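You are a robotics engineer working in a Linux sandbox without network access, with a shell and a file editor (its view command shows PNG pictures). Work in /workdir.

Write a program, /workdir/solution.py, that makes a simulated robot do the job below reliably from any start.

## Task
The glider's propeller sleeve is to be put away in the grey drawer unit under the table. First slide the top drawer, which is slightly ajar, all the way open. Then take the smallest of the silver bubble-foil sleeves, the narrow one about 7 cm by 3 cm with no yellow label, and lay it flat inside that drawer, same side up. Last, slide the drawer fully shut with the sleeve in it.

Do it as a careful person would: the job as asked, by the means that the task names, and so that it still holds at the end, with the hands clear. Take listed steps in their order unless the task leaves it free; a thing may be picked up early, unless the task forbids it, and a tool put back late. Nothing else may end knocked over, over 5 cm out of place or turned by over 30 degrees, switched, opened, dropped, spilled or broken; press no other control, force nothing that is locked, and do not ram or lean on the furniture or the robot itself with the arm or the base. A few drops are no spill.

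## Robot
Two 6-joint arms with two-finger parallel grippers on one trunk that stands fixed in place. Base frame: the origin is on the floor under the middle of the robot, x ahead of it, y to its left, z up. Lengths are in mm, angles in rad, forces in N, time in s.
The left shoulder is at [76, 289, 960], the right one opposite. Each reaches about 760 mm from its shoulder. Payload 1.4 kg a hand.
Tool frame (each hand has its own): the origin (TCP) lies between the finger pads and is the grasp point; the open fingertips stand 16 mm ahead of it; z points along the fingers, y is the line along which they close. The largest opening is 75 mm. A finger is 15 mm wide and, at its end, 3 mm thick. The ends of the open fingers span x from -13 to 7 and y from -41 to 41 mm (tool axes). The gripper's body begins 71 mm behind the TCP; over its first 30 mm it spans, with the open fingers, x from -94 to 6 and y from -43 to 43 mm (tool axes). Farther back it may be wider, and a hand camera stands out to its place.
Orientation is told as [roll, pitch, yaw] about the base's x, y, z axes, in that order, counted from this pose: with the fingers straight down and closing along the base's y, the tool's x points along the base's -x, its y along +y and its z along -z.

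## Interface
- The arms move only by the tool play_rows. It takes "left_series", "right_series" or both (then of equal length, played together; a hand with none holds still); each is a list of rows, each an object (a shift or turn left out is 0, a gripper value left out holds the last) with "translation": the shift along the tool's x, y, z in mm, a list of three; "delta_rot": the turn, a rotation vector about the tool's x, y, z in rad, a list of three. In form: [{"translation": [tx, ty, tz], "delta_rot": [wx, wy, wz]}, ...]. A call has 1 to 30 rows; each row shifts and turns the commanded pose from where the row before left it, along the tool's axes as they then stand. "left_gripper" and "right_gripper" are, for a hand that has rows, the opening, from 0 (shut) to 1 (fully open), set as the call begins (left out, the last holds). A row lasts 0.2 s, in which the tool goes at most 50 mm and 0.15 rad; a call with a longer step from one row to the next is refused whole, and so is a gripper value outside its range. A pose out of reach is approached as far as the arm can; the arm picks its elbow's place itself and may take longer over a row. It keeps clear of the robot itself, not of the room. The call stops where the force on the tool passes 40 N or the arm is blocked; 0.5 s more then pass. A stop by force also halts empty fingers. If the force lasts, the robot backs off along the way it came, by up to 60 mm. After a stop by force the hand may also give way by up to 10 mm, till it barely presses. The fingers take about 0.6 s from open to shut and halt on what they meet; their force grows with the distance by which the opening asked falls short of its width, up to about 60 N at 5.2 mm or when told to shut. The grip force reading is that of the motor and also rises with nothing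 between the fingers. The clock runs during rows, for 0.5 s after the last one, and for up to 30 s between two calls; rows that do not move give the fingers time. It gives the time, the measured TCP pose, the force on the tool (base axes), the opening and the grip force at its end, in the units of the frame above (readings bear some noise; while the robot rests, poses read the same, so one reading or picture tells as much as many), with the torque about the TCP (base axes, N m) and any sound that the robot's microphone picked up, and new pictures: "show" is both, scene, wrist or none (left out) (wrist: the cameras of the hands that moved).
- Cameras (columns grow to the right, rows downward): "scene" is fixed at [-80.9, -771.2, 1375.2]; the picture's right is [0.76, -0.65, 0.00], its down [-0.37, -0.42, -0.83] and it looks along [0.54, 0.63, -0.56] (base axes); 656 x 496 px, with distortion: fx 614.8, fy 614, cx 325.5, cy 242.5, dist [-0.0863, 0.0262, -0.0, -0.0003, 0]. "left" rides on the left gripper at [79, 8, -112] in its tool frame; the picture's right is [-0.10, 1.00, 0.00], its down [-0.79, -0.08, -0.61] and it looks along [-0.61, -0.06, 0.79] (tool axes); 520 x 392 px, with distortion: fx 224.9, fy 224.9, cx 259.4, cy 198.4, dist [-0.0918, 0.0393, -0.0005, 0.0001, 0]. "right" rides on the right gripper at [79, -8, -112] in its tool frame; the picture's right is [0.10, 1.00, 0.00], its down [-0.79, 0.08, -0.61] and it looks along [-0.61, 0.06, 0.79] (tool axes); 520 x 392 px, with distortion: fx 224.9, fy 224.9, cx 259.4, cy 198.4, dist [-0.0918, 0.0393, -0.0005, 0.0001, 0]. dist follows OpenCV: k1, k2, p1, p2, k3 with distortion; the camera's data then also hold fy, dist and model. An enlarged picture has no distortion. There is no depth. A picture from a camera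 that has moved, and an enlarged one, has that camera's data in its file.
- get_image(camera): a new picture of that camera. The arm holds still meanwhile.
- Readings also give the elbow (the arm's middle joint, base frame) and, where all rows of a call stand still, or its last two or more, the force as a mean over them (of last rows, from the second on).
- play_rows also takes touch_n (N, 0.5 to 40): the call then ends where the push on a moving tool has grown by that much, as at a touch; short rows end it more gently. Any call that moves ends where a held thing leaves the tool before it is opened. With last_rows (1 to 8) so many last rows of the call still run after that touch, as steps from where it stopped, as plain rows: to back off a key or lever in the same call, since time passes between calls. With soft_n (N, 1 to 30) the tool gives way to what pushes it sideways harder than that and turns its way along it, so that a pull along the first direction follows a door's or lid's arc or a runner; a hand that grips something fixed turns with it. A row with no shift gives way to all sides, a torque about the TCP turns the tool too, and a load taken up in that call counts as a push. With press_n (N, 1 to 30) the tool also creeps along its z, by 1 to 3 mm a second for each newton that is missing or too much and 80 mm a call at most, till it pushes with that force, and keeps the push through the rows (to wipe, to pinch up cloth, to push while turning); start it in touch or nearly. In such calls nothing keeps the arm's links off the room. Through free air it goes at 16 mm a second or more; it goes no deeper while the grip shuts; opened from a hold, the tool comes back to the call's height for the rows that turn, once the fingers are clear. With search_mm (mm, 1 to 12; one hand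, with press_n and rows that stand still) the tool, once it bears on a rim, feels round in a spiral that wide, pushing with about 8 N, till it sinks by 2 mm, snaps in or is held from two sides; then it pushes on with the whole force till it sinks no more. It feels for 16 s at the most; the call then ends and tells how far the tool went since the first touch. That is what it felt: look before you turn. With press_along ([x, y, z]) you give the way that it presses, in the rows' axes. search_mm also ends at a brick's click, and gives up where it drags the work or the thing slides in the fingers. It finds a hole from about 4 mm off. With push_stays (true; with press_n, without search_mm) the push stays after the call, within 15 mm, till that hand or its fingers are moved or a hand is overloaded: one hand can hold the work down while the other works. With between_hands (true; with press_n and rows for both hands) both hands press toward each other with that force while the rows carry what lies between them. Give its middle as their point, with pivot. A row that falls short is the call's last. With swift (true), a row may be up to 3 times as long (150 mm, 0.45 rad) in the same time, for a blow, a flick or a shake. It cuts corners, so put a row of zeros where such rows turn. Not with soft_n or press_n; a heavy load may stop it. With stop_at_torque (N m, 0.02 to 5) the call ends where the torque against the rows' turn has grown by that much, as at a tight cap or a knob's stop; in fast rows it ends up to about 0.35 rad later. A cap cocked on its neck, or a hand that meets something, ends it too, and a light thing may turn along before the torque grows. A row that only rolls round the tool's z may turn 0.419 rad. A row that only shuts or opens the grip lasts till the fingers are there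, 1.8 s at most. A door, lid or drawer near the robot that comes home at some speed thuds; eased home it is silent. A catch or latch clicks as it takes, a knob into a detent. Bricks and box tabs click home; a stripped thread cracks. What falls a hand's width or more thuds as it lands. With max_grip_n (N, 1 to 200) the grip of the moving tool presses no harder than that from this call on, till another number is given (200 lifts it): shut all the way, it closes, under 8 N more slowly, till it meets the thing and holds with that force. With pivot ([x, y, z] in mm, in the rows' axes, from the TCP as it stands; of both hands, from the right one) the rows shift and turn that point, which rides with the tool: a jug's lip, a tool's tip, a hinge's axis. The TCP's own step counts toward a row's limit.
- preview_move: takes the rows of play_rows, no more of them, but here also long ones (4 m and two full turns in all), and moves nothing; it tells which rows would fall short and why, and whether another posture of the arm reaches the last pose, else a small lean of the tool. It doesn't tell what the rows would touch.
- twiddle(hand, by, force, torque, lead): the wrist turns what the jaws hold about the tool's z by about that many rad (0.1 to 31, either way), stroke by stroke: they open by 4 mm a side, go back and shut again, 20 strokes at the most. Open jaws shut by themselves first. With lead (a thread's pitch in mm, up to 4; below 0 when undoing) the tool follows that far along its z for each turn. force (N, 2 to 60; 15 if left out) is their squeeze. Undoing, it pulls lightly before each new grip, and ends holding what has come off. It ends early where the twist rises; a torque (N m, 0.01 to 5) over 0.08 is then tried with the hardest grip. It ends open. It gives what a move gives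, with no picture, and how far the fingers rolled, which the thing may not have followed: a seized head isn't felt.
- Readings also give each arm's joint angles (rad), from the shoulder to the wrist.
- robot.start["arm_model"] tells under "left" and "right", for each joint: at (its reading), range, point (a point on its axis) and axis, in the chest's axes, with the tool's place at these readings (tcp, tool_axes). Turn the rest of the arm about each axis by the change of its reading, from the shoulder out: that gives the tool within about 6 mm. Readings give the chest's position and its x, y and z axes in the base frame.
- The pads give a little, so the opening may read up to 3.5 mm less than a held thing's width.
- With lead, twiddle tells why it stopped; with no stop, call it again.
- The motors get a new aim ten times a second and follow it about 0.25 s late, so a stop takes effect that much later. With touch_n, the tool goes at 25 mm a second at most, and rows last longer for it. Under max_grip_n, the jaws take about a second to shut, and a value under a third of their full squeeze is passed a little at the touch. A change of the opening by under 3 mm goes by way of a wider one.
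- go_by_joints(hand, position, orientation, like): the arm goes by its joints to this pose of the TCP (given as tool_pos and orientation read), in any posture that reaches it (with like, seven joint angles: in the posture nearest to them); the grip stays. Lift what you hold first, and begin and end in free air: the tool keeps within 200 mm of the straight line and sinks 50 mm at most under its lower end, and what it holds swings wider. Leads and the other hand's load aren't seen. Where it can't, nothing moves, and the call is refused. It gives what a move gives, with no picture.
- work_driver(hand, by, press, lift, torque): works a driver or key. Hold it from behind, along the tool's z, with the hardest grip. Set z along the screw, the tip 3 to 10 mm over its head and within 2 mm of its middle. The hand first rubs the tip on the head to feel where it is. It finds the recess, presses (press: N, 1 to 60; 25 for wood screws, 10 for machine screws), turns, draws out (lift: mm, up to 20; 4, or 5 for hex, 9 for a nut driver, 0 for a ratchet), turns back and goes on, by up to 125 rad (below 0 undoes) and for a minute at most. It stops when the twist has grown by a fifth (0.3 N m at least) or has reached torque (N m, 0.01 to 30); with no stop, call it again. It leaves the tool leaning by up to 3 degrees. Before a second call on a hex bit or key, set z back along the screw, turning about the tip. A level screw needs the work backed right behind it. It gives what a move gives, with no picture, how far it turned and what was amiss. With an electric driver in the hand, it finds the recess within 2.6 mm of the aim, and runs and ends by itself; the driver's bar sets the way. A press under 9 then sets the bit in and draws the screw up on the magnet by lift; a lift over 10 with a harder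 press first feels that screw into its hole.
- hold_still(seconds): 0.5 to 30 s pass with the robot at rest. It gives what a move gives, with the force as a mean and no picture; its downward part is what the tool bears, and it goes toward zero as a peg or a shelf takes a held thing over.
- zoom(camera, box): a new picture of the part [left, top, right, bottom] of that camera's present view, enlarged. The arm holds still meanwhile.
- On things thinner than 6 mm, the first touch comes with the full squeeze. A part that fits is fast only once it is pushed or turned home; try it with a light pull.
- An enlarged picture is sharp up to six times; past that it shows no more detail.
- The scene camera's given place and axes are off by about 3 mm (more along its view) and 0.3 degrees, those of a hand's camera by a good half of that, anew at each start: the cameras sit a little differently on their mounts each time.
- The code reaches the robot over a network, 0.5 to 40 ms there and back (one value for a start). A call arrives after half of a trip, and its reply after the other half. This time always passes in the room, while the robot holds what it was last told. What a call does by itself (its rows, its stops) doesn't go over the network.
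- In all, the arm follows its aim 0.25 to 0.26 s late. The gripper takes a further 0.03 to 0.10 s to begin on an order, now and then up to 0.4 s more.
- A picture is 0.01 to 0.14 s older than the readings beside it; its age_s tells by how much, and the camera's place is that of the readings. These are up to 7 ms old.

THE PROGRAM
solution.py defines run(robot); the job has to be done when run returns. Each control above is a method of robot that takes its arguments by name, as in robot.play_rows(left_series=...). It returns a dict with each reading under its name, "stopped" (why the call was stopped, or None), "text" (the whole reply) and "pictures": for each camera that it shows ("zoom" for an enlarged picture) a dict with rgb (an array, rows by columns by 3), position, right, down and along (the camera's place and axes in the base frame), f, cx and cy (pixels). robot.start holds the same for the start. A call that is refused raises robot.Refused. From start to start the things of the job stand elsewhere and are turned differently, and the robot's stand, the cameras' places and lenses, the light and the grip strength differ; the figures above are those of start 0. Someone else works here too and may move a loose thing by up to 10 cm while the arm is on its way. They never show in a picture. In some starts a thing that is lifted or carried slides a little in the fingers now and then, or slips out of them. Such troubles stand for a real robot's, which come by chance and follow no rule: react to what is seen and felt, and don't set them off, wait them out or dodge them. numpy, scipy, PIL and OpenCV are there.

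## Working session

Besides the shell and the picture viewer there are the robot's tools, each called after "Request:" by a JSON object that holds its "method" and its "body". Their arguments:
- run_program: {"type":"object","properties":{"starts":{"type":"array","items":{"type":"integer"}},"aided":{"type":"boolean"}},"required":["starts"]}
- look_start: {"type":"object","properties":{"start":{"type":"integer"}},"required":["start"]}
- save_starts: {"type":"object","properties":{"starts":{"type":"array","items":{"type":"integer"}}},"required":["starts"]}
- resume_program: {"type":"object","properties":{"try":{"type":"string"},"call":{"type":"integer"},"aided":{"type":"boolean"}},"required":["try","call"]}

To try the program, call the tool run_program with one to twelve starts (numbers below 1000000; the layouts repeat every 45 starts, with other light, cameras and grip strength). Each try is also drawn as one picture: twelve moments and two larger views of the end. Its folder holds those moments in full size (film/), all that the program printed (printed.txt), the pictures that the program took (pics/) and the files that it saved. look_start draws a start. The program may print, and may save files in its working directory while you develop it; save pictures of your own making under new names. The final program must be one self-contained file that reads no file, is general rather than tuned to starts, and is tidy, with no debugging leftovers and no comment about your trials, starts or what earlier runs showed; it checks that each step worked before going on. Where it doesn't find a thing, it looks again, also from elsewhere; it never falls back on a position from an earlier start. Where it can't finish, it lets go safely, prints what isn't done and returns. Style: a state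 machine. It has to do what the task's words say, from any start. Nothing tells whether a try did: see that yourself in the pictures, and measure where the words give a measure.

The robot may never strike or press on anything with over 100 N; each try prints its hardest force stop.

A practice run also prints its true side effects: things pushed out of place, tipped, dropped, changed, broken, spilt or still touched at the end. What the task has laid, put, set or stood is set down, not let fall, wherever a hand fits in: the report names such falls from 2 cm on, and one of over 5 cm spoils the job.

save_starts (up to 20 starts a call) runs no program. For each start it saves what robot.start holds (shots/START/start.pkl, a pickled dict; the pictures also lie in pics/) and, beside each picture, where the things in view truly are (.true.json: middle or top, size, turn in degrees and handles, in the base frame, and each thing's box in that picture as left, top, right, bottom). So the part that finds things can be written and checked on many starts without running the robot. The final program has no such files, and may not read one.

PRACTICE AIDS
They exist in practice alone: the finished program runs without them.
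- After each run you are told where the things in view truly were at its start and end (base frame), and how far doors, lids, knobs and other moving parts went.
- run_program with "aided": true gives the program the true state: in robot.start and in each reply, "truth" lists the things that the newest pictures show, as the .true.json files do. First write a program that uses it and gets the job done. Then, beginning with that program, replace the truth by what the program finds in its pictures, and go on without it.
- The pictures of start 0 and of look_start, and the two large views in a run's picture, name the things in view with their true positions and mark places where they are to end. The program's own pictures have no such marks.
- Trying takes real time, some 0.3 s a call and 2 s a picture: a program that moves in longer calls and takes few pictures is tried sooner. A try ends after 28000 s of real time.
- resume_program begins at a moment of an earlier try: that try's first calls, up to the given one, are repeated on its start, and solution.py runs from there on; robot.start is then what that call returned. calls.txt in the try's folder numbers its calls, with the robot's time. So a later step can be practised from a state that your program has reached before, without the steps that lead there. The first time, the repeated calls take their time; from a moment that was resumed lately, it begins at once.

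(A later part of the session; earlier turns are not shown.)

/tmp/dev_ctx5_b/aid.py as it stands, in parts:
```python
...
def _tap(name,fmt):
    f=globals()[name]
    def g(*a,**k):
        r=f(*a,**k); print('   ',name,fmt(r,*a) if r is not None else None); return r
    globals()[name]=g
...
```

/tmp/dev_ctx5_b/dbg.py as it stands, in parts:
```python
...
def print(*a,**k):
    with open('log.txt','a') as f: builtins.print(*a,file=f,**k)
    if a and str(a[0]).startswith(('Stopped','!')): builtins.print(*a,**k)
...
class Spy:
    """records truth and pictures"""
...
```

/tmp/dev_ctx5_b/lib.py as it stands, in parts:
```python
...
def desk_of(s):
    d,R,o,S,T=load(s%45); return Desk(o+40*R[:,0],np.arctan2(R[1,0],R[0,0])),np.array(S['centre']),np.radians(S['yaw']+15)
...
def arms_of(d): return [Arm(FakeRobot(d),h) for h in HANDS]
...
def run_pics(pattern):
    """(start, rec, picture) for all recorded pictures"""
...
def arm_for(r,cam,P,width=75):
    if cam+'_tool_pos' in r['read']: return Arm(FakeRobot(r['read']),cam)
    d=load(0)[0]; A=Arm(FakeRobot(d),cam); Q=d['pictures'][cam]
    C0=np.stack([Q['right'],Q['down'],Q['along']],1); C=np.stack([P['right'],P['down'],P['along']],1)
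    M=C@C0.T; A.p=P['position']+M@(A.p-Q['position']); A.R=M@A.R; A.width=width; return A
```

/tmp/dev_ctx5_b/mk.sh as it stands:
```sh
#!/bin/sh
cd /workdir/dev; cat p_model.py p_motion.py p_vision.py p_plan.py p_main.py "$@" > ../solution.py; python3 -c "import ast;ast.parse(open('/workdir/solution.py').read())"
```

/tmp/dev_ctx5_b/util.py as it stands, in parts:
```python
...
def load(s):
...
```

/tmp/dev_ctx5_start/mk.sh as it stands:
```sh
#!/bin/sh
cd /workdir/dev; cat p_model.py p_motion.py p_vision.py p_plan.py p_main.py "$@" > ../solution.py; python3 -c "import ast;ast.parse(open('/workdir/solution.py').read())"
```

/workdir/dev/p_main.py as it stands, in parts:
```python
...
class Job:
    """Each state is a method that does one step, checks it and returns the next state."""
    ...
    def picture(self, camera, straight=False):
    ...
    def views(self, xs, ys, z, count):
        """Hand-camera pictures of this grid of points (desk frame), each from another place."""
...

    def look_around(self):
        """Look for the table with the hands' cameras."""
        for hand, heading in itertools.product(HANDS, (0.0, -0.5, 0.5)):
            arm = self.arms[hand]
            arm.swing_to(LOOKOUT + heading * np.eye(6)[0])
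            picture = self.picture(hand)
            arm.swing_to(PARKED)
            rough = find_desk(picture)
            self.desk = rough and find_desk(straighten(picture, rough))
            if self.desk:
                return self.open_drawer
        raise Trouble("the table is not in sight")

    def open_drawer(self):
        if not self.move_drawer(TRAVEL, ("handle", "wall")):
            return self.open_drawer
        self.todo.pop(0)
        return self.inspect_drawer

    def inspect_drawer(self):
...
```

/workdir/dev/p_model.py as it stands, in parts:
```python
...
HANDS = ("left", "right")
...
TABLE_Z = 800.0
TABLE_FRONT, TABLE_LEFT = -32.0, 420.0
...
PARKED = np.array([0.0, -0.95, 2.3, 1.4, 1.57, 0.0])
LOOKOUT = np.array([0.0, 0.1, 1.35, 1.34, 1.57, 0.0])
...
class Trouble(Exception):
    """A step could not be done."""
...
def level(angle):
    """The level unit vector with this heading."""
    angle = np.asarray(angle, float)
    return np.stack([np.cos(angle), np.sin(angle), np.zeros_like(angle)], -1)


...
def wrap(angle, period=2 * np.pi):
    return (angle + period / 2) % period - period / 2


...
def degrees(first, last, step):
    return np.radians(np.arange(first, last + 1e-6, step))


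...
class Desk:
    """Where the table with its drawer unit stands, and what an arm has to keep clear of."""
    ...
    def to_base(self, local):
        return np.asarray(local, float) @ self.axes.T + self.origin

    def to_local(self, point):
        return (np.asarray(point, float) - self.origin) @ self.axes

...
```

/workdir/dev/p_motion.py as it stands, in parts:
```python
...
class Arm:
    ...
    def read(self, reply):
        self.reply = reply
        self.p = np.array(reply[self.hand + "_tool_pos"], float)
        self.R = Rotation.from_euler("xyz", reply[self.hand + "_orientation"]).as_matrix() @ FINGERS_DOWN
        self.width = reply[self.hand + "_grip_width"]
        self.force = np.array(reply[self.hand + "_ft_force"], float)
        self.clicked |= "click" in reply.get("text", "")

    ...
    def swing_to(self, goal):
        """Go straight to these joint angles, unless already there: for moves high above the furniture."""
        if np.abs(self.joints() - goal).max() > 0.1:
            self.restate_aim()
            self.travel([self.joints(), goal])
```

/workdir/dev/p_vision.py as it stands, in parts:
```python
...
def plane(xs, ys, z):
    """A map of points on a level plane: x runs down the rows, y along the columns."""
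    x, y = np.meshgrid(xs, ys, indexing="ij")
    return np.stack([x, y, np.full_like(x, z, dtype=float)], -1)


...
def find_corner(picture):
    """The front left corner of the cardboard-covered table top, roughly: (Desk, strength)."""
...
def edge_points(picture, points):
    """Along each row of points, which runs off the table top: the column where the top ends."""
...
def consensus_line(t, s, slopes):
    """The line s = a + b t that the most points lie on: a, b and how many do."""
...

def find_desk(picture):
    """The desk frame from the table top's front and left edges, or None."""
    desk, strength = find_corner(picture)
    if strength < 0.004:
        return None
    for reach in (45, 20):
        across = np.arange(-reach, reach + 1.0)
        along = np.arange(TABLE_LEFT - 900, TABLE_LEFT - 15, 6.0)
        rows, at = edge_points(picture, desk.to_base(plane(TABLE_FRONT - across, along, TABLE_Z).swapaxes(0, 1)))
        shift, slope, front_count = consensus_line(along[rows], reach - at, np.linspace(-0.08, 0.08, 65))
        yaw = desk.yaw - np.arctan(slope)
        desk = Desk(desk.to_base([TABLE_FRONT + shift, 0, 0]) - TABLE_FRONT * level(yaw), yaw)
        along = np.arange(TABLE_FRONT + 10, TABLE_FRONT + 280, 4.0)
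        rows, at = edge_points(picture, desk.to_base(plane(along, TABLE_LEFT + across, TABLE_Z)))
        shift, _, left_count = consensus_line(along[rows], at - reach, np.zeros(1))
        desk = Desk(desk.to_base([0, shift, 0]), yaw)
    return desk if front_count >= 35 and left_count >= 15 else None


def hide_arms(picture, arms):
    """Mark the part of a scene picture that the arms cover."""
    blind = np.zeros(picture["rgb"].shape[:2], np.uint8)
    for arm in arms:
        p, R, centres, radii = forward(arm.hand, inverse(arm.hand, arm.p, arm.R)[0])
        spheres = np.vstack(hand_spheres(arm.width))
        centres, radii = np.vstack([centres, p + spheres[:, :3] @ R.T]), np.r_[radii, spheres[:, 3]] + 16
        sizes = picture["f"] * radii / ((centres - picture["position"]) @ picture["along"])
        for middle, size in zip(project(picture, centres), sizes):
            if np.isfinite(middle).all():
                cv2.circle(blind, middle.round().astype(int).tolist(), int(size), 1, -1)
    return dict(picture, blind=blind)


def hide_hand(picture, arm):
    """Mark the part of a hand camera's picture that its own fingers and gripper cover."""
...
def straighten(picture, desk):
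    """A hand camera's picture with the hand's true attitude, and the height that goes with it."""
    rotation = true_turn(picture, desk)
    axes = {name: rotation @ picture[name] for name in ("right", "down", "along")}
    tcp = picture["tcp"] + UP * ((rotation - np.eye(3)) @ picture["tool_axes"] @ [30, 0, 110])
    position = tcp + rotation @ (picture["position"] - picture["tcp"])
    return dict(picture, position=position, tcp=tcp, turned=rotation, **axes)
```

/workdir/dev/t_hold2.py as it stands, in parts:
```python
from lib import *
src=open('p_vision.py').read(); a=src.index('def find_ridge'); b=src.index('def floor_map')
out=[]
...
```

```bash
cd /workdir/dev; cat > x5.py <<'EOF'

def run(robot):
    s=Spy(robot); j=Job(s); s.tag='look'
    for hand in HANDS+HANDS: j.arms[hand].swing_to(PARKED)
    for hand in HANDS:
        for heading in (-0.6,0,0.6):
            j.arms[hand].swing_to(LOOKOUT+heading*np.eye(6)[0]); j.picture(hand)
        j.arms[hand].swing_to(PARKED)
EOF
./mk.sh dbg.py x5.py; python3 -c "
from lib import *
for s in range(45):
    d=desk_of(s)[0]; c=d.to_base([TABLE_FRONT,TABLE_LEFT,0]); print(s,d.origin[:2].round(),round(np.degrees(d.yaw)),c[:2].round(),end=' | ')
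"
```

```text
0 [ 642. -140.] 0 [610. 280.] | 1 [ 496. -199.] -45 [771. 120.] | 2 [ 692. -190.] 0 [660. 230.] | 3 [659. 249.] 45 [340. 524.] | 4 [ 496. -199.] -45 [771. 120.] | 5 [592. -90.] 0 [560. 330.] | 6 [ 496. -270.] -45 [771.  49.] | 7 [553.  72.] 45 [234. 347.] | 8 [ 642. -140.] 0 [610. 280.] | 9 [592. -90.] 0 [560. 330.] | 10 [588. 249.] 45 [269. 524.] | 11 [ 496. -199.] -45 [771. 120.] | 12 [588. 249.] 45 [269. 524.] | 13 [642.  60.] 0 [610. 480.] | 14 [623. 213.] 45 [304. 488.] | 15 [ 692. -190.] 0 [660. 230.] | 16 [592. -90.] 0 [560. 330.] | 17 [ 567. -128.] -45 [842. 191.] | 18 [ 496. -199.] -45 [771. 120.] | 19 [553. 213.] 45 [234. 488.] | 20 [ 496. -199.] -45 [771. 120.] | 21 [592. -90.] 0 [560. 330.] | 22 [592. -90.] 0 [560. 330.] | 23 [592. -90.] 0 [560. 330.] | 24 [623. 213.] 45 [304. 488.] | 25 [588. 178.] 45 [269. 453.] | 26 [ 592. -240.] 0 [560. 180.] | 27 [659. 249.] 45 [340. 524.] | 28 [ 642. -140.] 0 [610. 280.] | 29 [553.  72.] 45 [234. 347.] | 30 [553.  72.] 45 [234. 347.] | 31 [642. -40.] 0 [610. 380.] | 32 [ 542. -140.] 0 [510. 280.] | 33 [592. -90.] 0 [560. 330.] | 34 [588. 178.] 45 [269. 453.] | 35 [ 496. -199.] -45 [771. 120.] | 36 [592. -90.] 0 [560. 330.] | 37 [642. -40.] 0 [610. 380.] | 38 [588. 249.] 45 [269. 524.] | 39 [592. -90.] 0 [560. 330.] | 40 [588. 249.] 45 [269. 524.] | 41 [592. -90.] 0 [560. 330.] | 42 [553.  72.] 45 [234. 347.] | 43 [592. -90.] 0 [560. 330.] | 44 [553. 143.] 45 [234. 418.] | 
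```

Request:
{"method": "run_program", "body": {"starts": [227,235,231,228,232,238,242,244,251,257,269,225]}}

```text
start 227: the program ran to its end; ended at 31 s after 22 calls; force stops 0; side effects: none; picture: runs/031_start227/film.png
truly, at the start (base frame, mm): top table drawer unit drawer middle [887.0, -190.0, 588.0], slid to 40.0 (shut 0.0, open 445.0); padded propeller sleeve middle [769.0, 172.0, 804.0], turned -125.0 degrees
truly, at the end (base frame, mm): top table drawer unit drawer middle [887.0, -190.0, 588.0], slid to 40.0 (shut 0.0, open 445.0); padded propeller sleeve middle [769.0, 172.0, 804.0], turned -125.0 degrees; vice screw bar middle [180.0, 555.0, 896.0], turned to -0.0 degrees (shut 0.0, open 200.0); vice jaw middle [180.0, 630.0, 920.0], slid to -0.0 (shut 0.0, open 80.0)
truly, parts that move: top table drawer unit drawer slides from 0 (shut) to 445 (open) mm: 40 at the start, 40 to 40 on the way, 40 at the end; vice screw bar turns from 0 (shut) to 200 (open) degrees: -0 at the start, -0 to -0 on the way, -0 at the end; vice jaw slides from 0 (shut) to 80 (open) mm: -0 at the start, -0 to -0 on the way, -0 at the end

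start 235: the program ran to its end; ended at 31 s after 22 calls; force stops 0; side effects: none; picture: runs/031_start235/film.png
truly, at the start (base frame, mm): top table drawer unit drawer middle [726.0, 387.0, 588.0], slid to 40.0 (shut 0.0, open 445.0); padded propeller sleeve middle [488.0, 492.0, 804.0], turned 107.0 degrees; calibrate button middle [632.0, 590.0, 842.0], slid to -0.0 (shut 0.0, open 2.0)
truly, at the end (base frame, mm): top table drawer unit drawer middle [726.0, 387.0, 588.0], slid to 40.0 (shut 0.0, open 445.0); padded propeller sleeve middle [488.0, 492.0, 804.0], turned 107.0 degrees
truly, parts that move: top table drawer unit drawer slides from 0 (shut) to 445 (open) mm: 40 at the start, 40 to 40 on the way, 40 at the end; calibrate button slides from 0 (shut) to 2 (open) mm: -0 at the start, -0 to -0 on the way, -0 at the end; throttle stick turns from -28 (shut) to 28 (open) degrees: -28 at the start, -28 to -28 on the way, -28 at the end; transmitter power switch slides from 0 (shut) to 12 (open) mm: 0 at the start, 0 to 0 on the way, 0 at the end; aileron stick turns from -28 (shut) to 28 (open) degrees: -0 at the start, -0 to -0 on the way, -0 at the end; rate switch turns from -18 (shut) to 18 (open) degrees: -18 at the start, -18 to -18 on the way, -18 at the end

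start 231: the program ran to its end; ended at 31 s after 22 calls; force stops 0; side effects: none; picture: runs/031_start231/film.png
truly, at the start (base frame, mm): top table drawer unit drawer middle [635.0, -408.0, 588.0], slid to 40.0 (shut 0.0, open 445.0); padded propeller sleeve middle [763.0, -16.0, 804.0], turned 153.0 degrees
truly, at the end (base frame, mm): top table drawer unit drawer middle [635.0, -408.0, 588.0], slid to 40.0 (shut 0.0, open 445.0); padded propeller sleeve middle [763.0, -16.0, 804.0], turned 153.0 degrees
truly, parts that move: top table drawer unit drawer slides from 0 (shut) to 445 (open) mm: 40 at the start, 40 to 40 on the way, 40 at the end; vice screw bar turns from 0 (shut) to 200 (open) degrees: -0 at the start, -0 to -0 on the way, -0 at the end

start 228: the program ran to its end; ended at 31 s after 22 calls; force stops 0; side effects: none; picture: runs/031_start228/film.png
truly, at the start (base frame, mm): top table drawer unit drawer middle [797.0, 387.0, 588.0], slid to 40.0 (shut 0.0, open 445.0); padded propeller sleeve middle [555.0, 489.0, 804.0], turned -66.0 degrees
truly, at the end (base frame, mm): top table drawer unit drawer middle [797.0, 387.0, 588.0], slid to 40.0 (shut 0.0, open 445.0); padded propeller sleeve middle [555.0, 489.0, 804.0], turned -66.0 degrees; vice screw bar middle [-230.0, 414.0, 896.0], turned to -0.0 degrees (shut 0.0, open 200.0)
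truly, parts that move: top table drawer unit drawer slides from 0 (shut) to 445 (open) mm: 40 at the start, 40 to 40 on the way, 40 at the end; vice screw bar turns from 0 (shut) to 200 (open) degrees: -0 at the start, -0 to -0 on the way, -0 at the end

start 232: the program ran to its end; ended at 32 s after 22 calls; force stops 0; side effects: none; picture: runs/031_start232/film.png
truly, at the start (base frame, mm): top table drawer unit drawer middle [691.0, 210.0, 588.0], slid to 40.0 (shut 0.0, open 445.0); padded propeller sleeve middle [489.0, 324.0, 804.0], turned 61.0 degrees; throttle stick middle [550.0, 523.0, 851.0], turned to -28.0 degrees (shut -28.0, open 28.0); rate switch middle [570.0, 565.0, 855.0], turned to -18.0 degrees (shut -18.0, open 18.0); transmitter power switch middle [591.0, 501.0, 849.0], slid to 0.0 (shut 0.0, open 12.0); radio transmitter middle [618.0, 520.0, 826.0], turned -45.0 degrees; calibrate button middle [597.0, 413.0, 842.0], slid to -0.0 (shut 0.0, open 2.0); aileron stick middle [628.0, 458.0, 854.0], turned to -0.0 degrees (shut -28.0, open 28.0); plywood former middle [-75.0, 767.0, 853.0], turned 45.0 degrees
truly, at the end (base frame, mm): top table drawer unit drawer middle [691.0, 210.0, 588.0], slid to 40.0 (shut 0.0, open 445.0); padded propeller sleeve middle [489.0, 324.0, 804.0], turned 61.0 degrees
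truly, parts that move: top table drawer unit drawer slides from 0 (shut) to 445 (open) mm: 40 at the start, 40 to 40 on the way, 40 at the end; throttle stick turns from -28 (shut) to 28 (open) degrees: -28 at the start, -28 to -28 on the way, -28 at the end; rate switch turns from -18 (shut) to 18 (open) degrees: -18 at the start, -18 to -18 on the way, -18 at the end; transmitter power switch slides from 0 (shut) to 12 (open) mm: 0 at the start, 0 to 0 on the way, 0 at the end; calibrate button slides from 0 (shut) to 2 (open) mm: -0 at the start, -0 to -0 on the way, -0 at the end; aileron stick turns from -28 (shut) to 28 (open) degrees: -0 at the start, -0 to -0 on the way, -0 at the end; flap switch turns from -18 (shut) to 18 (open) degrees: -18 at the start, -18 to -18 on the way, -18 at the end

start 238: the program ran to its end; ended at 32 s after 22 calls; force stops 0; side effects: none; picture: runs/031_start238/film.png
truly, at the start (base frame, mm): top table drawer unit drawer middle [837.0, 60.0, 588.0], slid to 40.0 (shut 0.0, open 445.0); padded propeller sleeve middle [663.0, 337.0, 804.0], turned -40.0 degrees
truly, at the end (base frame, mm): top table drawer unit drawer middle [837.0, 60.0, 588.0], slid to 40.0 (shut 0.0, open 445.0); padded propeller sleeve middle [663.0, 337.0, 804.0], turned -40.0 degrees
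truly, parts that move: top table drawer unit drawer slides from 0 (shut) to 445 (open) mm: 40 at the start, 40 to 40 on the way, 40 at the end; vice screw bar turns from 0 (shut) to 200 (open) degrees: -0 at the start, -0 to -0 on the way, -0 at the end

start 242: the program ran to its end; ended at 31 s after 22 calls; force stops 0; side effects: none; picture: runs/031_start242/film.png
truly, at the start (base frame, mm): top table drawer unit drawer middle [705.0, -267.0, 588.0], slid to 40.0 (shut 0.0, open 445.0); padded propeller sleeve middle [731.0, 3.0, 804.0], turned 46.0 degrees; hex driver middle [441.0, -837.0, 804.0], turned 119.0 degrees
truly, at the end (base frame, mm): top table drawer unit drawer middle [705.0, -267.0, 588.0], slid to 40.0 (shut 0.0, open 445.0); padded propeller sleeve middle [731.0, 3.0, 804.0], turned 46.0 degrees
truly, parts that move: top table drawer unit drawer slides from 0 (shut) to 445 (open) mm: 40 at the start, 40 to 40 on the way, 40 at the end

start 244: the program ran to its end; ended at 31 s after 22 calls; force stops 0; side effects: none; picture: runs/031_start244/film.png
truly, at the start (base frame, mm): top table drawer unit drawer middle [691.0, 352.0, 588.0], slid to 40.0 (shut 0.0, open 445.0); padded propeller sleeve middle [380.0, 559.0, 804.0], turned 95.0 degrees; calibrate button middle [597.0, 554.0, 842.0], slid to -0.0 (shut 0.0, open 2.0)
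truly, at the end (base frame, mm): top table drawer unit drawer middle [691.0, 352.0, 588.0], slid to 40.0 (shut 0.0, open 445.0); padded propeller sleeve middle [380.0, 559.0, 804.0], turned 95.0 degrees
truly, parts that move: top table drawer unit drawer slides from 0 (shut) to 445 (open) mm: 40 at the start, 40 to 40 on the way, 40 at the end; calibrate button slides from 0 (shut) to 2 (open) mm: -0 at the start, -0 to -0 on the way, -0 at the end; aileron stick turns from -28 (shut) to 28 (open) degrees: -0 at the start, -0 to -0 on the way, -0 at the end; throttle stick turns from -28 (shut) to 28 (open) degrees: -28 at the start, -28 to -28 on the way, -28 at the end; transmitter power switch slides from 0 (shut) to 12 (open) mm: 0 at the start, 0 to 0 on the way, 0 at the end; rate switch turns from -18 (shut) to 18 (open) degrees: -18 at the start, -18 to -18 on the way, -18 at the end; flap switch turns from -18 (shut) to 18 (open) degrees: -18 at the start, -18 to -18 on the way, -18 at the end

start 251: the program ran to its end; ended at 31 s after 22 calls; force stops 0; side effects: none; picture: runs/031_start251/film.png
truly, at the start (base frame, mm): top table drawer unit drawer middle [787.0, -240.0, 588.0], slid to 40.0 (shut 0.0, open 445.0); padded propeller sleeve middle [694.0, 29.0, 804.0], turned 16.0 degrees
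truly, at the end (base frame, mm): top table drawer unit drawer middle [787.0, -240.0, 588.0], slid to 40.0 (shut 0.0, open 445.0); padded propeller sleeve middle [694.0, 29.0, 804.0], turned 16.0 degrees; vice jaw middle [80.0, 580.0, 920.0], slid to -0.0 (shut 0.0, open 80.0)
truly, parts that move: top table drawer unit drawer slides from 0 (shut) to 445 (open) mm: 40 at the start, 40 to 40 on the way, 40 at the end; vice screw bar turns from 0 (shut) to 200 (open) degrees: -0 at the start, -0 to -0 on the way, -0 at the end; vice jaw slides from 0 (shut) to 80 (open) mm: -0 at the start, -0 to -0 on the way, -0 at the end

start 257: the program ran to its end; ended at 31 s after 22 calls; force stops 0; side effects: none; picture: runs/031_start257/film.png
truly, at the start (base frame, mm): top table drawer unit drawer middle [737.0, -140.0, 588.0], slid to 40.0 (shut 0.0, open 445.0); padded propeller sleeve middle [661.0, 63.0, 804.0], turned 116.0 degrees
truly, at the end (base frame, mm): top table drawer unit drawer middle [737.0, -140.0, 588.0], slid to 40.0 (shut 0.0, open 445.0); padded propeller sleeve middle [661.0, 63.0, 804.0], turned 116.0 degrees; vice screw bar middle [30.0, 605.0, 896.0], turned to -0.0 degrees (shut 0.0, open 200.0); vice jaw middle [30.0, 680.0, 920.0], slid to -0.0 (shut 0.0, open 80.0)
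truly, parts that move: top table drawer unit drawer slides from 0 (shut) to 445 (open) mm: 40 at the start, 40 to 40 on the way, 40 at the end; vice screw bar turns from 0 (shut) to 200 (open) degrees: -0 at the start, -0 to -0 on the way, -0 at the end; vice jaw slides from 0 (shut) to 80 (open) mm: -0 at the start, -0 to -0 on the way, -0 at the end

start 269: the program ran to its end; ended at 31 s after 22 calls; force stops 0; side effects: none; picture: runs/031_start269/film.png
truly, at the start (base frame, mm): top table drawer unit drawer middle [691.0, 281.0, 588.0], slid to 40.0 (shut 0.0, open 445.0); padded propeller sleeve middle [541.0, 405.0, 804.0], turned 40.0 degrees; calibrate button middle [597.0, 484.0, 842.0], slid to -0.0 (shut 0.0, open 2.0); throttle stick middle [551.0, 593.0, 851.0], turned to -28.0 degrees (shut -28.0, open 28.0); radio transmitter middle [618.0, 590.0, 826.0], turned -45.0 degrees; transmitter power switch middle [591.0, 571.0, 849.0], slid to 0.0 (shut 0.0, open 12.0); aileron stick middle [628.0, 529.0, 854.0], turned to -0.0 degrees (shut -28.0, open 28.0)
truly, at the end (base frame, mm): top table drawer unit drawer middle [691.0, 281.0, 588.0], slid to 40.0 (shut 0.0, open 445.0); padded propeller sleeve middle [541.0, 405.0, 804.0], turned 40.0 degrees
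truly, parts that move: top table drawer unit drawer slides from 0 (shut) to 445 (open) mm: 40 at the start, 40 to 40 on the way, 40 at the end; calibrate button slides from 0 (shut) to 2 (open) mm: -0 at the start, -0 to -0 on the way, -0 at the end; throttle stick turns from -28 (shut) to 28 (open) degrees: -28 at the start, -28 to -28 on the way, -28 at the end; transmitter power switch slides from 0 (shut) to 12 (open) mm: 0 at the start, 0 to 0 on the way, 0 at the end; aileron stick turns from -28 (shut) to 28 (open) degrees: -0 at the start, -0 to -0 on the way, -0 at the end; flap switch turns from -18 (shut) to 18 (open) degrees: -18 at the start, -18 to -18 on the way, -18 at the end; rate switch turns from -18 (shut) to 18 (open) degrees: -18 at the start, -18 to -18 on the way, -18 at the end

start 225: the program ran to its end; ended at 31 s after 22 calls; force stops 0; side effects: none; picture: runs/031_start225/film.png
truly, at the start (base frame, mm): top table drawer unit drawer middle [837.0, -140.0, 588.0], slid to 40.0 (shut 0.0, open 445.0); padded propeller sleeve middle [661.0, 233.0, 804.0], turned -7.0 degrees
truly, at the end (base frame, mm): top table drawer unit drawer middle [837.0, -140.0, 588.0], slid to 40.0 (shut 0.0, open 445.0); padded propeller sleeve middle [661.0, 233.0, 804.0], turned -7.0 degrees; vice screw bar middle [130.0, 605.0, 896.0], turned to -0.0 degrees (shut 0.0, open 200.0); vice jaw middle [130.0, 680.0, 920.0], slid to -0.0 (shut 0.0, open 80.0)
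truly, parts that move: top table drawer unit drawer slides from 0 (shut) to 445 (open) mm: 40 at the start, 40 to 40 on the way, 40 at the end; vice screw bar turns from 0 (shut) to 200 (open) degrees: -0 at the start, -0 to -0 on the way, -0 at the end; vice jaw slides from 0 (shut) to 80 (open) mm: -0 at the start, -0 to -0 on the way, -0 at the end
```

```bash
cd /workdir/dev; python3 - <<'EOF'
import re
s=open('p_vision.py').read()
a=s.index('def find_desk(picture):'); b=s.index('def hide_arms')
s=s[:a]+'''def fit_front_edge(picture, desk, reach):
    """The desk frame, moved onto the table's front edge as seen within reach mm of it; or None."""
    across, along = np.arange(-reach, reach + 1.0), np.arange(TABLE_LEFT - 900, TABLE_LEFT - 15, 6.0)
    rows, at = edge_points(picture, desk.to_base(plane(TABLE_FRONT - across, along, TABLE_Z).swapaxes(0, 1)))
    shift, slope, count = consensus_line(along[rows], reach - at, np.linspace(-0.08, 0.08, 65))
    yaw = desk.yaw - np.arctan(slope)
    return Desk(desk.to_base([TABLE_FRONT + shift, 0, 0]) - TABLE_FRONT * level(yaw), yaw) if count >= 35 else None


def fit_left_edge(picture, desk, reach):
    """The desk frame, moved onto the table's left edge as seen within reach mm of it; or None."""
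    across, along = np.arange(-reach, reach + 1.0), np.arange(TABLE_FRONT + 10, TABLE_FRONT + 280, 4.0)
    rows, at = edge_points(picture, desk.to_base(plane(along, TABLE_LEFT + across, TABLE_Z)))
    shift, _, count = consensus_line(along[rows], at - reach, np.zeros(1))
    return Desk(desk.to_base([0, shift, 0]), desk.yaw) if count >= 15 else None


def find_desk(picture):
    """The desk frame from the table top's front and left edges, or None."""
    desk, strength = find_corner(picture)
    if strength < 0.004:
        return None
    for reach, fit in itertools.product((45, 20), (fit_front_edge, fit_left_edge)):
        desk = desk and fit(picture, desk, reach)
    return desk


'''+s[b:]
open('p_vision.py','w').write(s)
EOF
cat > t_look.py <<'EOF'
from lib import *
for s,r,c,P,fn in run_pics('031_*'):
    T=desk_of(s)[0]; A=arm_for(r,c,P); P=dict(hide_hand(P,A),tcp=A.p,tool_axes=A.R)
    d,st=find_corner(P); f=find_desk(P); g=f and find_desk(straighten(P,f))
    e=lambda d: 'None' if d is None else f'{T.to_local(d.origin)[:2].round()} {np.degrees(wrap(d.yaw-T.yaw)):.1f}'
    if st>0.002: print(s,c,r['n'],f'{st:.4f}',e(d),'|',e(f),'|',e(g))
EOF
time python3 t_look.py
```

```text
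225 left 5 0.0463 [-28. -11.] -2.5 | [  9. -15.] -2.4 | [ -6. -17.] -2.2
225 left 8 0.1620 [-12.  -4.] -2.5 | [-11.   1.] -3.2 | [-21. -12.] -3.1
225 left 11 0.1194 [-22.   8.] 0.0 | None | None
225 right 15 0.0268 [1106. -259.] 32.5 | None | None
225 right 18 0.1351 [-16.  -7.] -5.0 | [ -9. -18.] -3.5 | [  6. -10.] -3.1
225 right 21 0.1346 [-21. -35.] -2.5 | [-25. -38.] -2.5 | [ -3. -21.] -1.9
227 left 5 0.1014 [-48.  -2.] -2.5 | [-49.   1.] -3.7 | [-59. -23.] -3.7
227 left 8 0.0849 [-63.   6.] -2.5 | [-29.   5.] -3.6 | [-34. -11.] -3.6
227 left 11 0.1015 [-72.  10.] 0.0 | None | None
227 right 15 0.0316 [1059. -142.] 35.0 | None | None
227 right 18 0.1035 [-23.  -9.] 2.5 | [-26.  -7.] 2.7 | [-5.  7.] 3.0
227 right 21 0.1023 [-22. -17.] 2.5 | [-17. -13.] 3.5 | [ 5. 16.] 3.7
228 left 5 0.0345 [ 593. -841.] -2.5 | None | None
228 left 8 0.1721 [2. 6.] 0.0 | [2. 4.] -0.5 | [-1. -6.] -0.6
228 left 11 0.1662 [2. 6.] 0.0 | [0. 6.] -0.3 | [ 0. -1.] -0.4
228 right 15 0.0209 [ -775. -1454.] -47.5 | None | None
228 right 18 0.0239 [  36. -331.] 17.5 | None | None
228 right 21 0.0326 [   2. -358.] 17.5 | None | None
231 left 5 0.0922 [-0. 22.] -5.0 | [ 4. 10.] -2.4 | [ -0. -17.] -2.1
231 left 8 0.0808 [588. 436.] 42.5 | None | None
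231 left 11 0.0512 [-234.  540.] 90.0 | [-235.  534.] 88.4 | [-227.  527.] 88.6
231 right 15 0.0358 [  480. -1205.] -10.0 | None | None
231 right 18 0.1011 [-15. -29.] 2.5 | [-11. -29.] 3.9 | [-7.  6.] 4.0
231 right 21 0.1476 [ -8. -20.] 2.5 | None | None
232 left 5 0.0520 [  -6. -208.] 0.0 | [  -1. -183.] 0.7 | [   5. -183.] 0.8
232 left 8 0.1729 [ 4. 12.] -2.5 | None | None
232 left 11 0.0199 [1098.   56.] 25.0 | None | None
232 right 15 0.0173 [ -53. -666.] 5.0 | None | None
232 right 18 0.0253 [  87. -749.] 10.0 | None | None
232 right 21 0.1355 [34. 32.] 0.0 | [39. 38.] 1.0 | [ 8. 12.] 1.6
235 left 5 0.0439 [  50. -288.] 15.0 | None | None
235 left 8 0.0461 [  38. -215.] 5.0 | [  29. -212.] 3.1 | None
235 left 11 0.2389 [31.  7.] 2.5 | [31.  5.] 2.8 | [21.  6.] 2.9
235 right 15 0.0132 [ -509. -1496.] -40.0 | None | None
235 right 18 0.0322 [-31. -51.] -52.5 | None | None
235 right 21 0.0295 [  20. -410.] 17.5 | None | None
238 left 5 0.0333 [ -14. -184.] 0.0 | None | None
238 left 8 0.1602 [-12. -19.] -2.5 | [ -3. -19.] -0.4 | [ 0. -2.] -0.2
238 left 11 0.1448 [ -3. -12.] -2.5 | [  2. -15.] -0.9 | [-3. -4.] -0.9
238 right 15 0.0150 [  17. -657.] 22.5 | None | None
238 right 18 0.1369 [-22.  -8.] 0.0 | [-18. -16.] 0.9 | [-9. -2.] 1.1
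238 right 21 0.1323 [-22. -24.] 0.0 | [-19. -29.] 1.6 | [-7.  9.] 2.1
242 left 5 0.0900 [ 10. -30.] 5.0 | [  6. -27.] 5.1 | [-5. 30.] 5.3
242 left 8 0.0895 [38. 13.] 5.0 | [39.  9.] 5.2 | [10. 40.] 5.8
242 left 11 0.0153 [ 51. 989.] 107.5 | None | None
242 right 15 0.0394 [791. 182.] 87.5 | None | None
242 right 18 0.1031 [-24. -16.] 5.0 | [-22. -11.] 4.6 | [-18.  -3.] 4.5
242 right 21 0.1217 [-16.  -8.] 5.0 | [-18.  -3.] 4.7 | [-14.  16.] 5.0
244 left 5 0.0432 [  57. -288.] 17.5 | None | None
244 left 8 0.0217 [  -2. -220.] 0.0 | None | None
244 left 11 0.0310 [ 944. -343.] 15.0 | None | None
244 right 15 0.0181 [ -46. -797.] 10.0 | None | None
244 right 18 0.0397 [-28. -56.] -52.5 | None | None
244 right 21 0.1013 [30. 44.] 0.0 | [28. 43.] -1.7 | [10. -2.] -1.4
251 left 5 0.0872 [-44. -12.] 0.0 | [-10. -15.] 1.6 | [4. 9.] 1.4
251 left 8 0.1902 [ 24. -17.] 2.5 | [ 25. -18.] 2.9 | [31. 11.] 3.1
251 left 11 0.0280 [46. 10.] -10.0 | None | None
251 right 15 0.0340 [ 636. -364.] 0.0 | None | None
251 right 18 0.1760 [20. 49.] -2.5 | [16. 55.] -2.6 | [ 6. -1.] -2.6
251 right 21 0.1625 [-4. 34.] -2.5 | [-9. 33.] -2.9 | [-5. -5.] -2.3
257 left 5 0.1781 [-16.   1.] -2.5 | [-17.   6.] -2.6 | [-12.  -6.] -2.7
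257 left 8 0.1764 [-18.   0.] 0.0 | [-23.   5.] -1.7 | [-11.  -2.] -1.6
257 left 11 0.0566 [118. -43.] -50.0 | None | None
257 right 15 0.0318 [1193. -117.] 37.5 | None | None
257 right 18 0.1630 [-3. -1.] 2.5 | [-2.  2.] 3.5 | [-9. 24.] 3.8
257 right 21 0.1522 [12. 24.] 2.5 | [10. 23.] 3.3 | [ 4. 24.] 3.5
269 left 5 0.0459 [ -25. -271.] -2.5 | [ -25. -233.] -1.6 | [ -12. -209.] -1.5
269 left 8 0.2086 [ -5. -16.] -2.5 | [ -3. -19.] -2.6 | [-9. -5.] -2.8
269 left 11 0.0163 [-146.  147.] -52.5 | None | None
269 right 15 0.0157 [-103. -716.] 5.0 | None | None
269 right 18 0.0235 [  -1. -773.] 10.0 | None | None
269 right 21 0.1354 [-9.  6.] 0.0 | [-7.  3.] -0.2 | [ 1. -1.] 0.2
real	1m58.447s
user	2m0.820s
sys	0m0.180s
```

```bash
cd /workdir/dev; python3 - <<'EOF'
s=open('p_vision.py').read()
s=s.replace('''def find_desk(picture):
    """The desk frame from the table top's front and left edges, or None."""
    desk, strength = find_corner(picture)
    if strength < 0.004:
''','''def find_desk(picture, least=0.004):
    """The desk frame from the table top's front and left edges, if their corner is at least so clear; or None."""
    desk, strength = find_corner(picture)
    if strength < least:
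''')
open('p_vision.py','w').write(s)
s=open('p_main.py').read()
a=s.index('    def look_around(self):'); b=s.index('    def open_drawer(self):')
s=s[:a]+'''    def look_around(self):
        """Look for the table with the hands' cameras: for its corner from afar, then for its edge from close by."""
        found = []
        for hand, arm in self.arms.items():
            for heading in (-0.6, 0.0, 0.6):
                arm.swing_to(np.r_[heading, LOOKOUT[1:]])
                picture = self.picture(hand)
                rough = find_desk(picture, 0.07)
                found += filter(None, [rough and find_desk(straighten(picture, rough), 0.07)])
            arm.swing_to(PARKED)
        if found:
            self.desk = Desk(np.median([desk.origin for desk in found], 0), np.median([desk.yaw for desk in found]))
            for picture in self.views([TABLE_FRONT], np.arange(-150, 151, 50), TABLE_Z, 3):
                if fitted := fit_front_edge(picture, self.desk, 45):
                    self.desk = fitted
                    return self.open_drawer
        raise Trouble("the table is not in sight")

'''+s[b:]
open('p_main.py','w').write(s)
EOF
cat > noscene.py <<'EOF'

# practice only: the scene camera finds no table
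_fd=find_desk
def find_desk(p,*a): return _fd(p,*a) if 'tcp' in p else None
_tap('fit_front_edge',lambda r,*a:f'{r.origin} {np.degrees(r.yaw):.1f}')
EOF
python3 --version; ./mk.sh dbg.py aid.py noscene.py; cat > t_desk2.py <<'EOF'
from lib import *
bad=0
for s in range(45):
    d=load(s)[0]; T=desk_of(s)[0]
    P=hide_arms(d['pictures']['scene'],arms_of(d)); f=find_desk(P)
    print(s,'None' if f is None else f'{T.to_local(f.origin)[:2].round()} {np.degrees(wrap(f.yaw-T.yaw)):.1f} {find_corner(P)[1]:.3f}',end=' | ')
EOF
python3 t_desk2.py
```

```text
Python 3.13.15
0 [-2.  5.] -0.2 0.115 | 1 [-4. -0.] 0.4 0.178 | 2 [1. 5.] 0.0 0.145 | 3 [-1. -9.] -0.2 0.171 | 4 [-0. -1.] -0.3 0.113 | 5 [1. 8.] -0.1 0.183 | 6 [5. 5.] -0.2 0.206 | 7 [5. 3.] -0.0 0.184 | 8 None | 9 [ 3. -9.] -0.0 0.206 | 10 [-2.  8.] -0.1 0.152 | 11 [-2.  0.] -0.3 0.146 | 12 [6. 1.] -0.1 0.157 | 13 [-1.  4.] -0.2 0.139 | 14 [-3.  2.] -0.0 0.186 | 15 [-6. 11.] 0.3 0.099 | 16 [-1.  8.] -0.2 0.152 | 17 [-1. -4.] -0.1 0.217 | 18 [1. 1.] -0.1 0.192 | 19 [ 9. 11.] -0.3 0.120 | 20 [ 1. -3.] 0.0 0.160 | 21 [-13.   3.] -0.4 0.141 | 22 [ 3. 12.] -0.4 0.167 | 23 [ 3. 17.] 0.0 0.162 | 24 [  1. -11.] 0.4 0.155 | 25 [2. 7.] 0.0 0.156 | 26 [-0. -3.] 0.1 0.156 | 27 [ 4. 11.] 0.0 0.166 | 28 [-6.  5.] 0.3 0.167 | 29 [6. 7.] -0.1 0.173 | 30 [-7. -6.] 0.3 0.175 | 31 [-3.  6.] -0.3 0.160 | 32 [  2. -10.] -0.1 0.179 | 33 [-4.  9.] 0.2 0.168 | 34 [  2. -20.] 0.1 0.164 | 35 [4. 1.] 0.2 0.179 | 36 [-4.  3.] -0.1 0.199 | 37 [4. 9.] -0.2 0.175 | 38 [-3. 12.] 0.4 0.118 | 39 [-0. 21.] -0.2 0.164 | 40 [2. 1.] -0.2 0.173 | 41 [0. 4.] 0.1 0.172 | 42 None | 43 [ -6. -10.] 0.3 0.175 | 44 None | 
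```

Request:
{"method": "run_program", "body": {"starts": [227,235,242,251,232], "aided": true}}

```text
start 227: the program ran to its end; ended at 222 s after 145 calls; force stops 0; side effects: prop sleeve tipped; prop sleeve on the floor; picture: runs/032_start227/film.png
truly, at the start (base frame, mm): top table drawer unit drawer middle [887.0, -190.0, 588.0], slid to 40.0 (shut 0.0, open 445.0); padded propeller sleeve middle [769.0, 172.0, 804.0], turned -125.0 degrees
truly, at the end (base frame, mm): top table drawer unit drawer middle [482.0, -190.0, 588.0], slid to 445.0 (shut 0.0, open 445.0); top table drawer unit drawer inside top [543.0, -190.0, 578.0], turned -90.0 degrees
truly, parts that move: top table drawer unit drawer slides from 0 (shut) to 445 (open) mm: 40 at the start, 39.9 to 445 on the way, 445 at the end; vice screw bar turns from 0 (shut) to 200 (open) degrees: -0 at the start, -0 to -0 on the way, -0 at the end; vice jaw slides from 0 (shut) to 80 (open) mm: -0 at the start, -0 to -0 on the way, -0 at the end; calibrate button slides from 0 (shut) to 2 (open) mm: -0 at the start, -0 to -0 on the way, -0 at the end; second table drawer unit drawer slides from 0 (shut) to 445 (open) mm: 0 at the start, 0 to 0 on the way, 0 at the end; third table drawer unit drawer slides from 0 (shut) to 445 (open) mm: 0 at the start, 0 to 0 on the way, 0 at the end; throttle stick turns from -28 (shut) to 28 (open) degrees: -28 at the start, -28 to -28 on the way, -28 at the end; transmitter power switch slides from 0 (shut) to 12 (open) mm: 0 at the start, 0 to 0 on the way, 0 at the end
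Stopped: the sleeve is not in sight. Not done: lay the sleeve in the drawer; shut the drawer.
! surv look open2 insp find appr touc rake appr touc rake appr touc pick <thud> appr2 find

start 235: the program ran to its end; ended at 204 s after 119 calls; force stops 0; side effects: none; picture: runs/032_start235/film.png
truly, at the start (base frame, mm): top table drawer unit drawer middle [726.0, 387.0, 588.0], slid to 40.0 (shut 0.0, open 445.0); padded propeller sleeve middle [488.0, 492.0, 804.0], turned 107.0 degrees; calibrate button middle [632.0, 590.0, 842.0], slid to -0.0 (shut 0.0, open 2.0)
truly, at the end (base frame, mm): top table drawer unit drawer middle [755.0, 415.0, 588.0], slid to 0.0 (shut 0.0, open 445.0); padded propeller sleeve middle [697.0, 532.0, 583.0], turned 77.0 degrees
truly, parts that move: top table drawer unit drawer slides from 0 (shut) to 445 (open) mm: 40 at the start, 0 to 445 on the way, 0 at the end; calibrate button slides from 0 (shut) to 2 (open) mm: -0 at the start, -0 to -0 on the way, -0 at the end; throttle stick turns from -28 (shut) to 28 (open) degrees: -28 at the start, -28 to -28 on the way, -28 at the end; transmitter power switch slides from 0 (shut) to 12 (open) mm: 0 at the start, 0 to 0 on the way, 0 at the end; aileron stick turns from -28 (shut) to 28 (open) degrees: -0 at the start, -0 to -0 on the way, -0 at the end; rate switch turns from -18 (shut) to 18 (open) degrees: -18 at the start, -18 to -18 on the way, -18 at the end; servo tester switch slides from 0 (shut) to 12 (open) mm: 0 at the start, 0 to 0 on the way, 0 at the end; servo tester knob turns from -70 (shut) to 70 (open) degrees: 0 at the start, 0 to 0 on the way, 0 at the end
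! surv look open2 [short] insp find appr touc pick lay_ chec shut2 <click> fini

start 242: the program ran to its end; ended at 256 s after 152 calls; force stops 0; side effects: none; picture: runs/032_start242/film.png
truly, at the start (base frame, mm): top table drawer unit drawer middle [705.0, -267.0, 588.0], slid to 40.0 (shut 0.0, open 445.0); padded propeller sleeve middle [731.0, 3.0, 804.0], turned 46.0 degrees; hex driver middle [441.0, -837.0, 804.0], turned 119.0 degrees
truly, at the end (base frame, mm): top table drawer unit drawer middle [734.0, -295.0, 588.0], slid to 0.0 (shut 0.0, open 445.0); padded propeller sleeve middle [851.0, -253.0, 583.0], turned -8.0 degrees
truly, parts that move: top table drawer unit drawer slides from 0 (shut) to 445 (open) mm: 40 at the start, 0 to 445 on the way, 0 at the end; calibrate button slides from 0 (shut) to 2 (open) mm: -0 at the start, -0 to -0 on the way, -0 at the end; servo tester switch slides from 0 (shut) to 12 (open) mm: 0 at the start, 0 to 0 on the way, 0 at the end; second table drawer unit drawer slides from 0 (shut) to 445 (open) mm: 0 at the start, 0 to 0 on the way, 0 at the end; third table drawer unit drawer slides from 0 (shut) to 445 (open) mm: 0 at the start, 0 to 0 on the way, 0 at the end; throttle stick turns from -28 (shut) to 28 (open) degrees: -28 at the start, -28 to -28 on the way, -28 at the end; aileron stick turns from -28 (shut) to 28 (open) degrees: -0 at the start, -0 to -0 on the way, -0 at the end; transmitter power switch slides from 0 (shut) to 12 (open) mm: 0 at the start, 0 to 0 on the way, 0 at the end
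! surv look open2 insp find appr4 touc rake appr touc pick lay_ chec shut2 [short] <click> fini

start 251: the program ran to its end; ended at 253 s after 160 calls; force stops 0; side effects: none; picture: runs/032_start251/film.png
truly, at the start (base frame, mm): top table drawer unit drawer middle [787.0, -240.0, 588.0], slid to 40.0 (shut 0.0, open 445.0); padded propeller sleeve middle [694.0, 29.0, 804.0], turned 16.0 degrees
truly, at the end (base frame, mm): top table drawer unit drawer middle [827.0, -240.0, 588.0], slid to 0.0 (shut 0.0, open 445.0); padded propeller sleeve middle [895.0, -95.0, 583.0], turned -9.0 degrees; vice jaw middle [80.0, 580.0, 920.0], slid to -0.0 (shut 0.0, open 80.0)
truly, parts that move: top table drawer unit drawer slides from 0 (shut) to 445 (open) mm: 40 at the start, 0 to 445 on the way, 0 at the end; vice screw bar turns from 0 (shut) to 200 (open) degrees: -0 at the start, -0 to -0 on the way, -0 at the end; vice jaw slides from 0 (shut) to 80 (open) mm: -0 at the start, -0 to -0 on the way, -0 at the end; servo tester switch slides from 0 (shut) to 12 (open) mm: 0 at the start, 0 to 0 on the way, 0 at the end; servo tester knob turns from -70 (shut) to 70 (open) degrees: 0 at the start, 0 to 0 on the way, 0 at the end; aileron stick turns from -28 (shut) to 28 (open) degrees: -0 at the start, -0 to -0 on the way, -0 at the end; calibrate button slides from 0 (shut) to 2 (open) mm: -0 at the start, -0 to -0 on the way, -0 at the end; second table drawer unit drawer slides from 0 (shut) to 445 (open) mm: 0 at the start, 0 to 0 on the way, 0 at the end
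! surv look open4 insp find appr touc rake appr touc pick lay_ chec shut2 <click> fini

start 232: the program ran to its end; ended at 178 s after 102 calls; force stops 0; side effects: none; picture: runs/032_start232/film.png
truly, at the start (base frame, mm): top table drawer unit drawer middle [691.0, 210.0, 588.0], slid to 40.0 (shut 0.0, open 445.0); padded propeller sleeve middle [489.0, 324.0, 804.0], turned 61.0 degrees; throttle stick middle [550.0, 523.0, 851.0], turned to -28.0 degrees (shut -28.0, open 28.0); rate switch middle [570.0, 565.0, 855.0], turned to -18.0 degrees (shut -18.0, open 18.0); transmitter power switch middle [591.0, 501.0, 849.0], slid to 0.0 (shut 0.0, open 12.0); radio transmitter middle [618.0, 520.0, 826.0], turned -45.0 degrees; calibrate button middle [597.0, 413.0, 842.0], slid to -0.0 (shut 0.0, open 2.0); aileron stick middle [628.0, 458.0, 854.0], turned to -0.0 degrees (shut -28.0, open 28.0); plywood former middle [-75.0, 767.0, 853.0], turned 45.0 degrees
truly, at the end (base frame, mm): top table drawer unit drawer middle [719.0, 239.0, 588.0], slid to 0.0 (shut 0.0, open 445.0); padded propeller sleeve middle [631.0, 344.0, 583.0], turned 47.0 degrees
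truly, parts that move: top table drawer unit drawer slides from 0 (shut) to 445 (open) mm: 40 at the start, 0 to 427.2 on the way, 0 at the end; throttle stick turns from -28 (shut) to 28 (open) degrees: -28 at the start, -28 to -28 on the way, -28 at the end; rate switch turns from -18 (shut) to 18 (open) degrees: -18 at the start, -18 to -18 on the way, -18 at the end; transmitter power switch slides from 0 (shut) to 12 (open) mm: 0 at the start, 0 to 0 on the way, 0 at the end; calibrate button slides from 0 (shut) to 2 (open) mm: -0 at the start, -0 to -0 on the way, -0 at the end; aileron stick turns from -28 (shut) to 28 (open) degrees: -0 at the start, -0 to -0 on the way, -0 at the end; flap switch turns from -18 (shut) to 18 (open) degrees: -18 at the start, -18 to -18 on the way, -18 at the end; servo tester switch slides from 0 (shut) to 12 (open) mm: 0 at the start, 0 to 0 on the way, 0 at the end
! surv look open insp find [short] appr touc pick lay_ chec shut2 <click> fini
```

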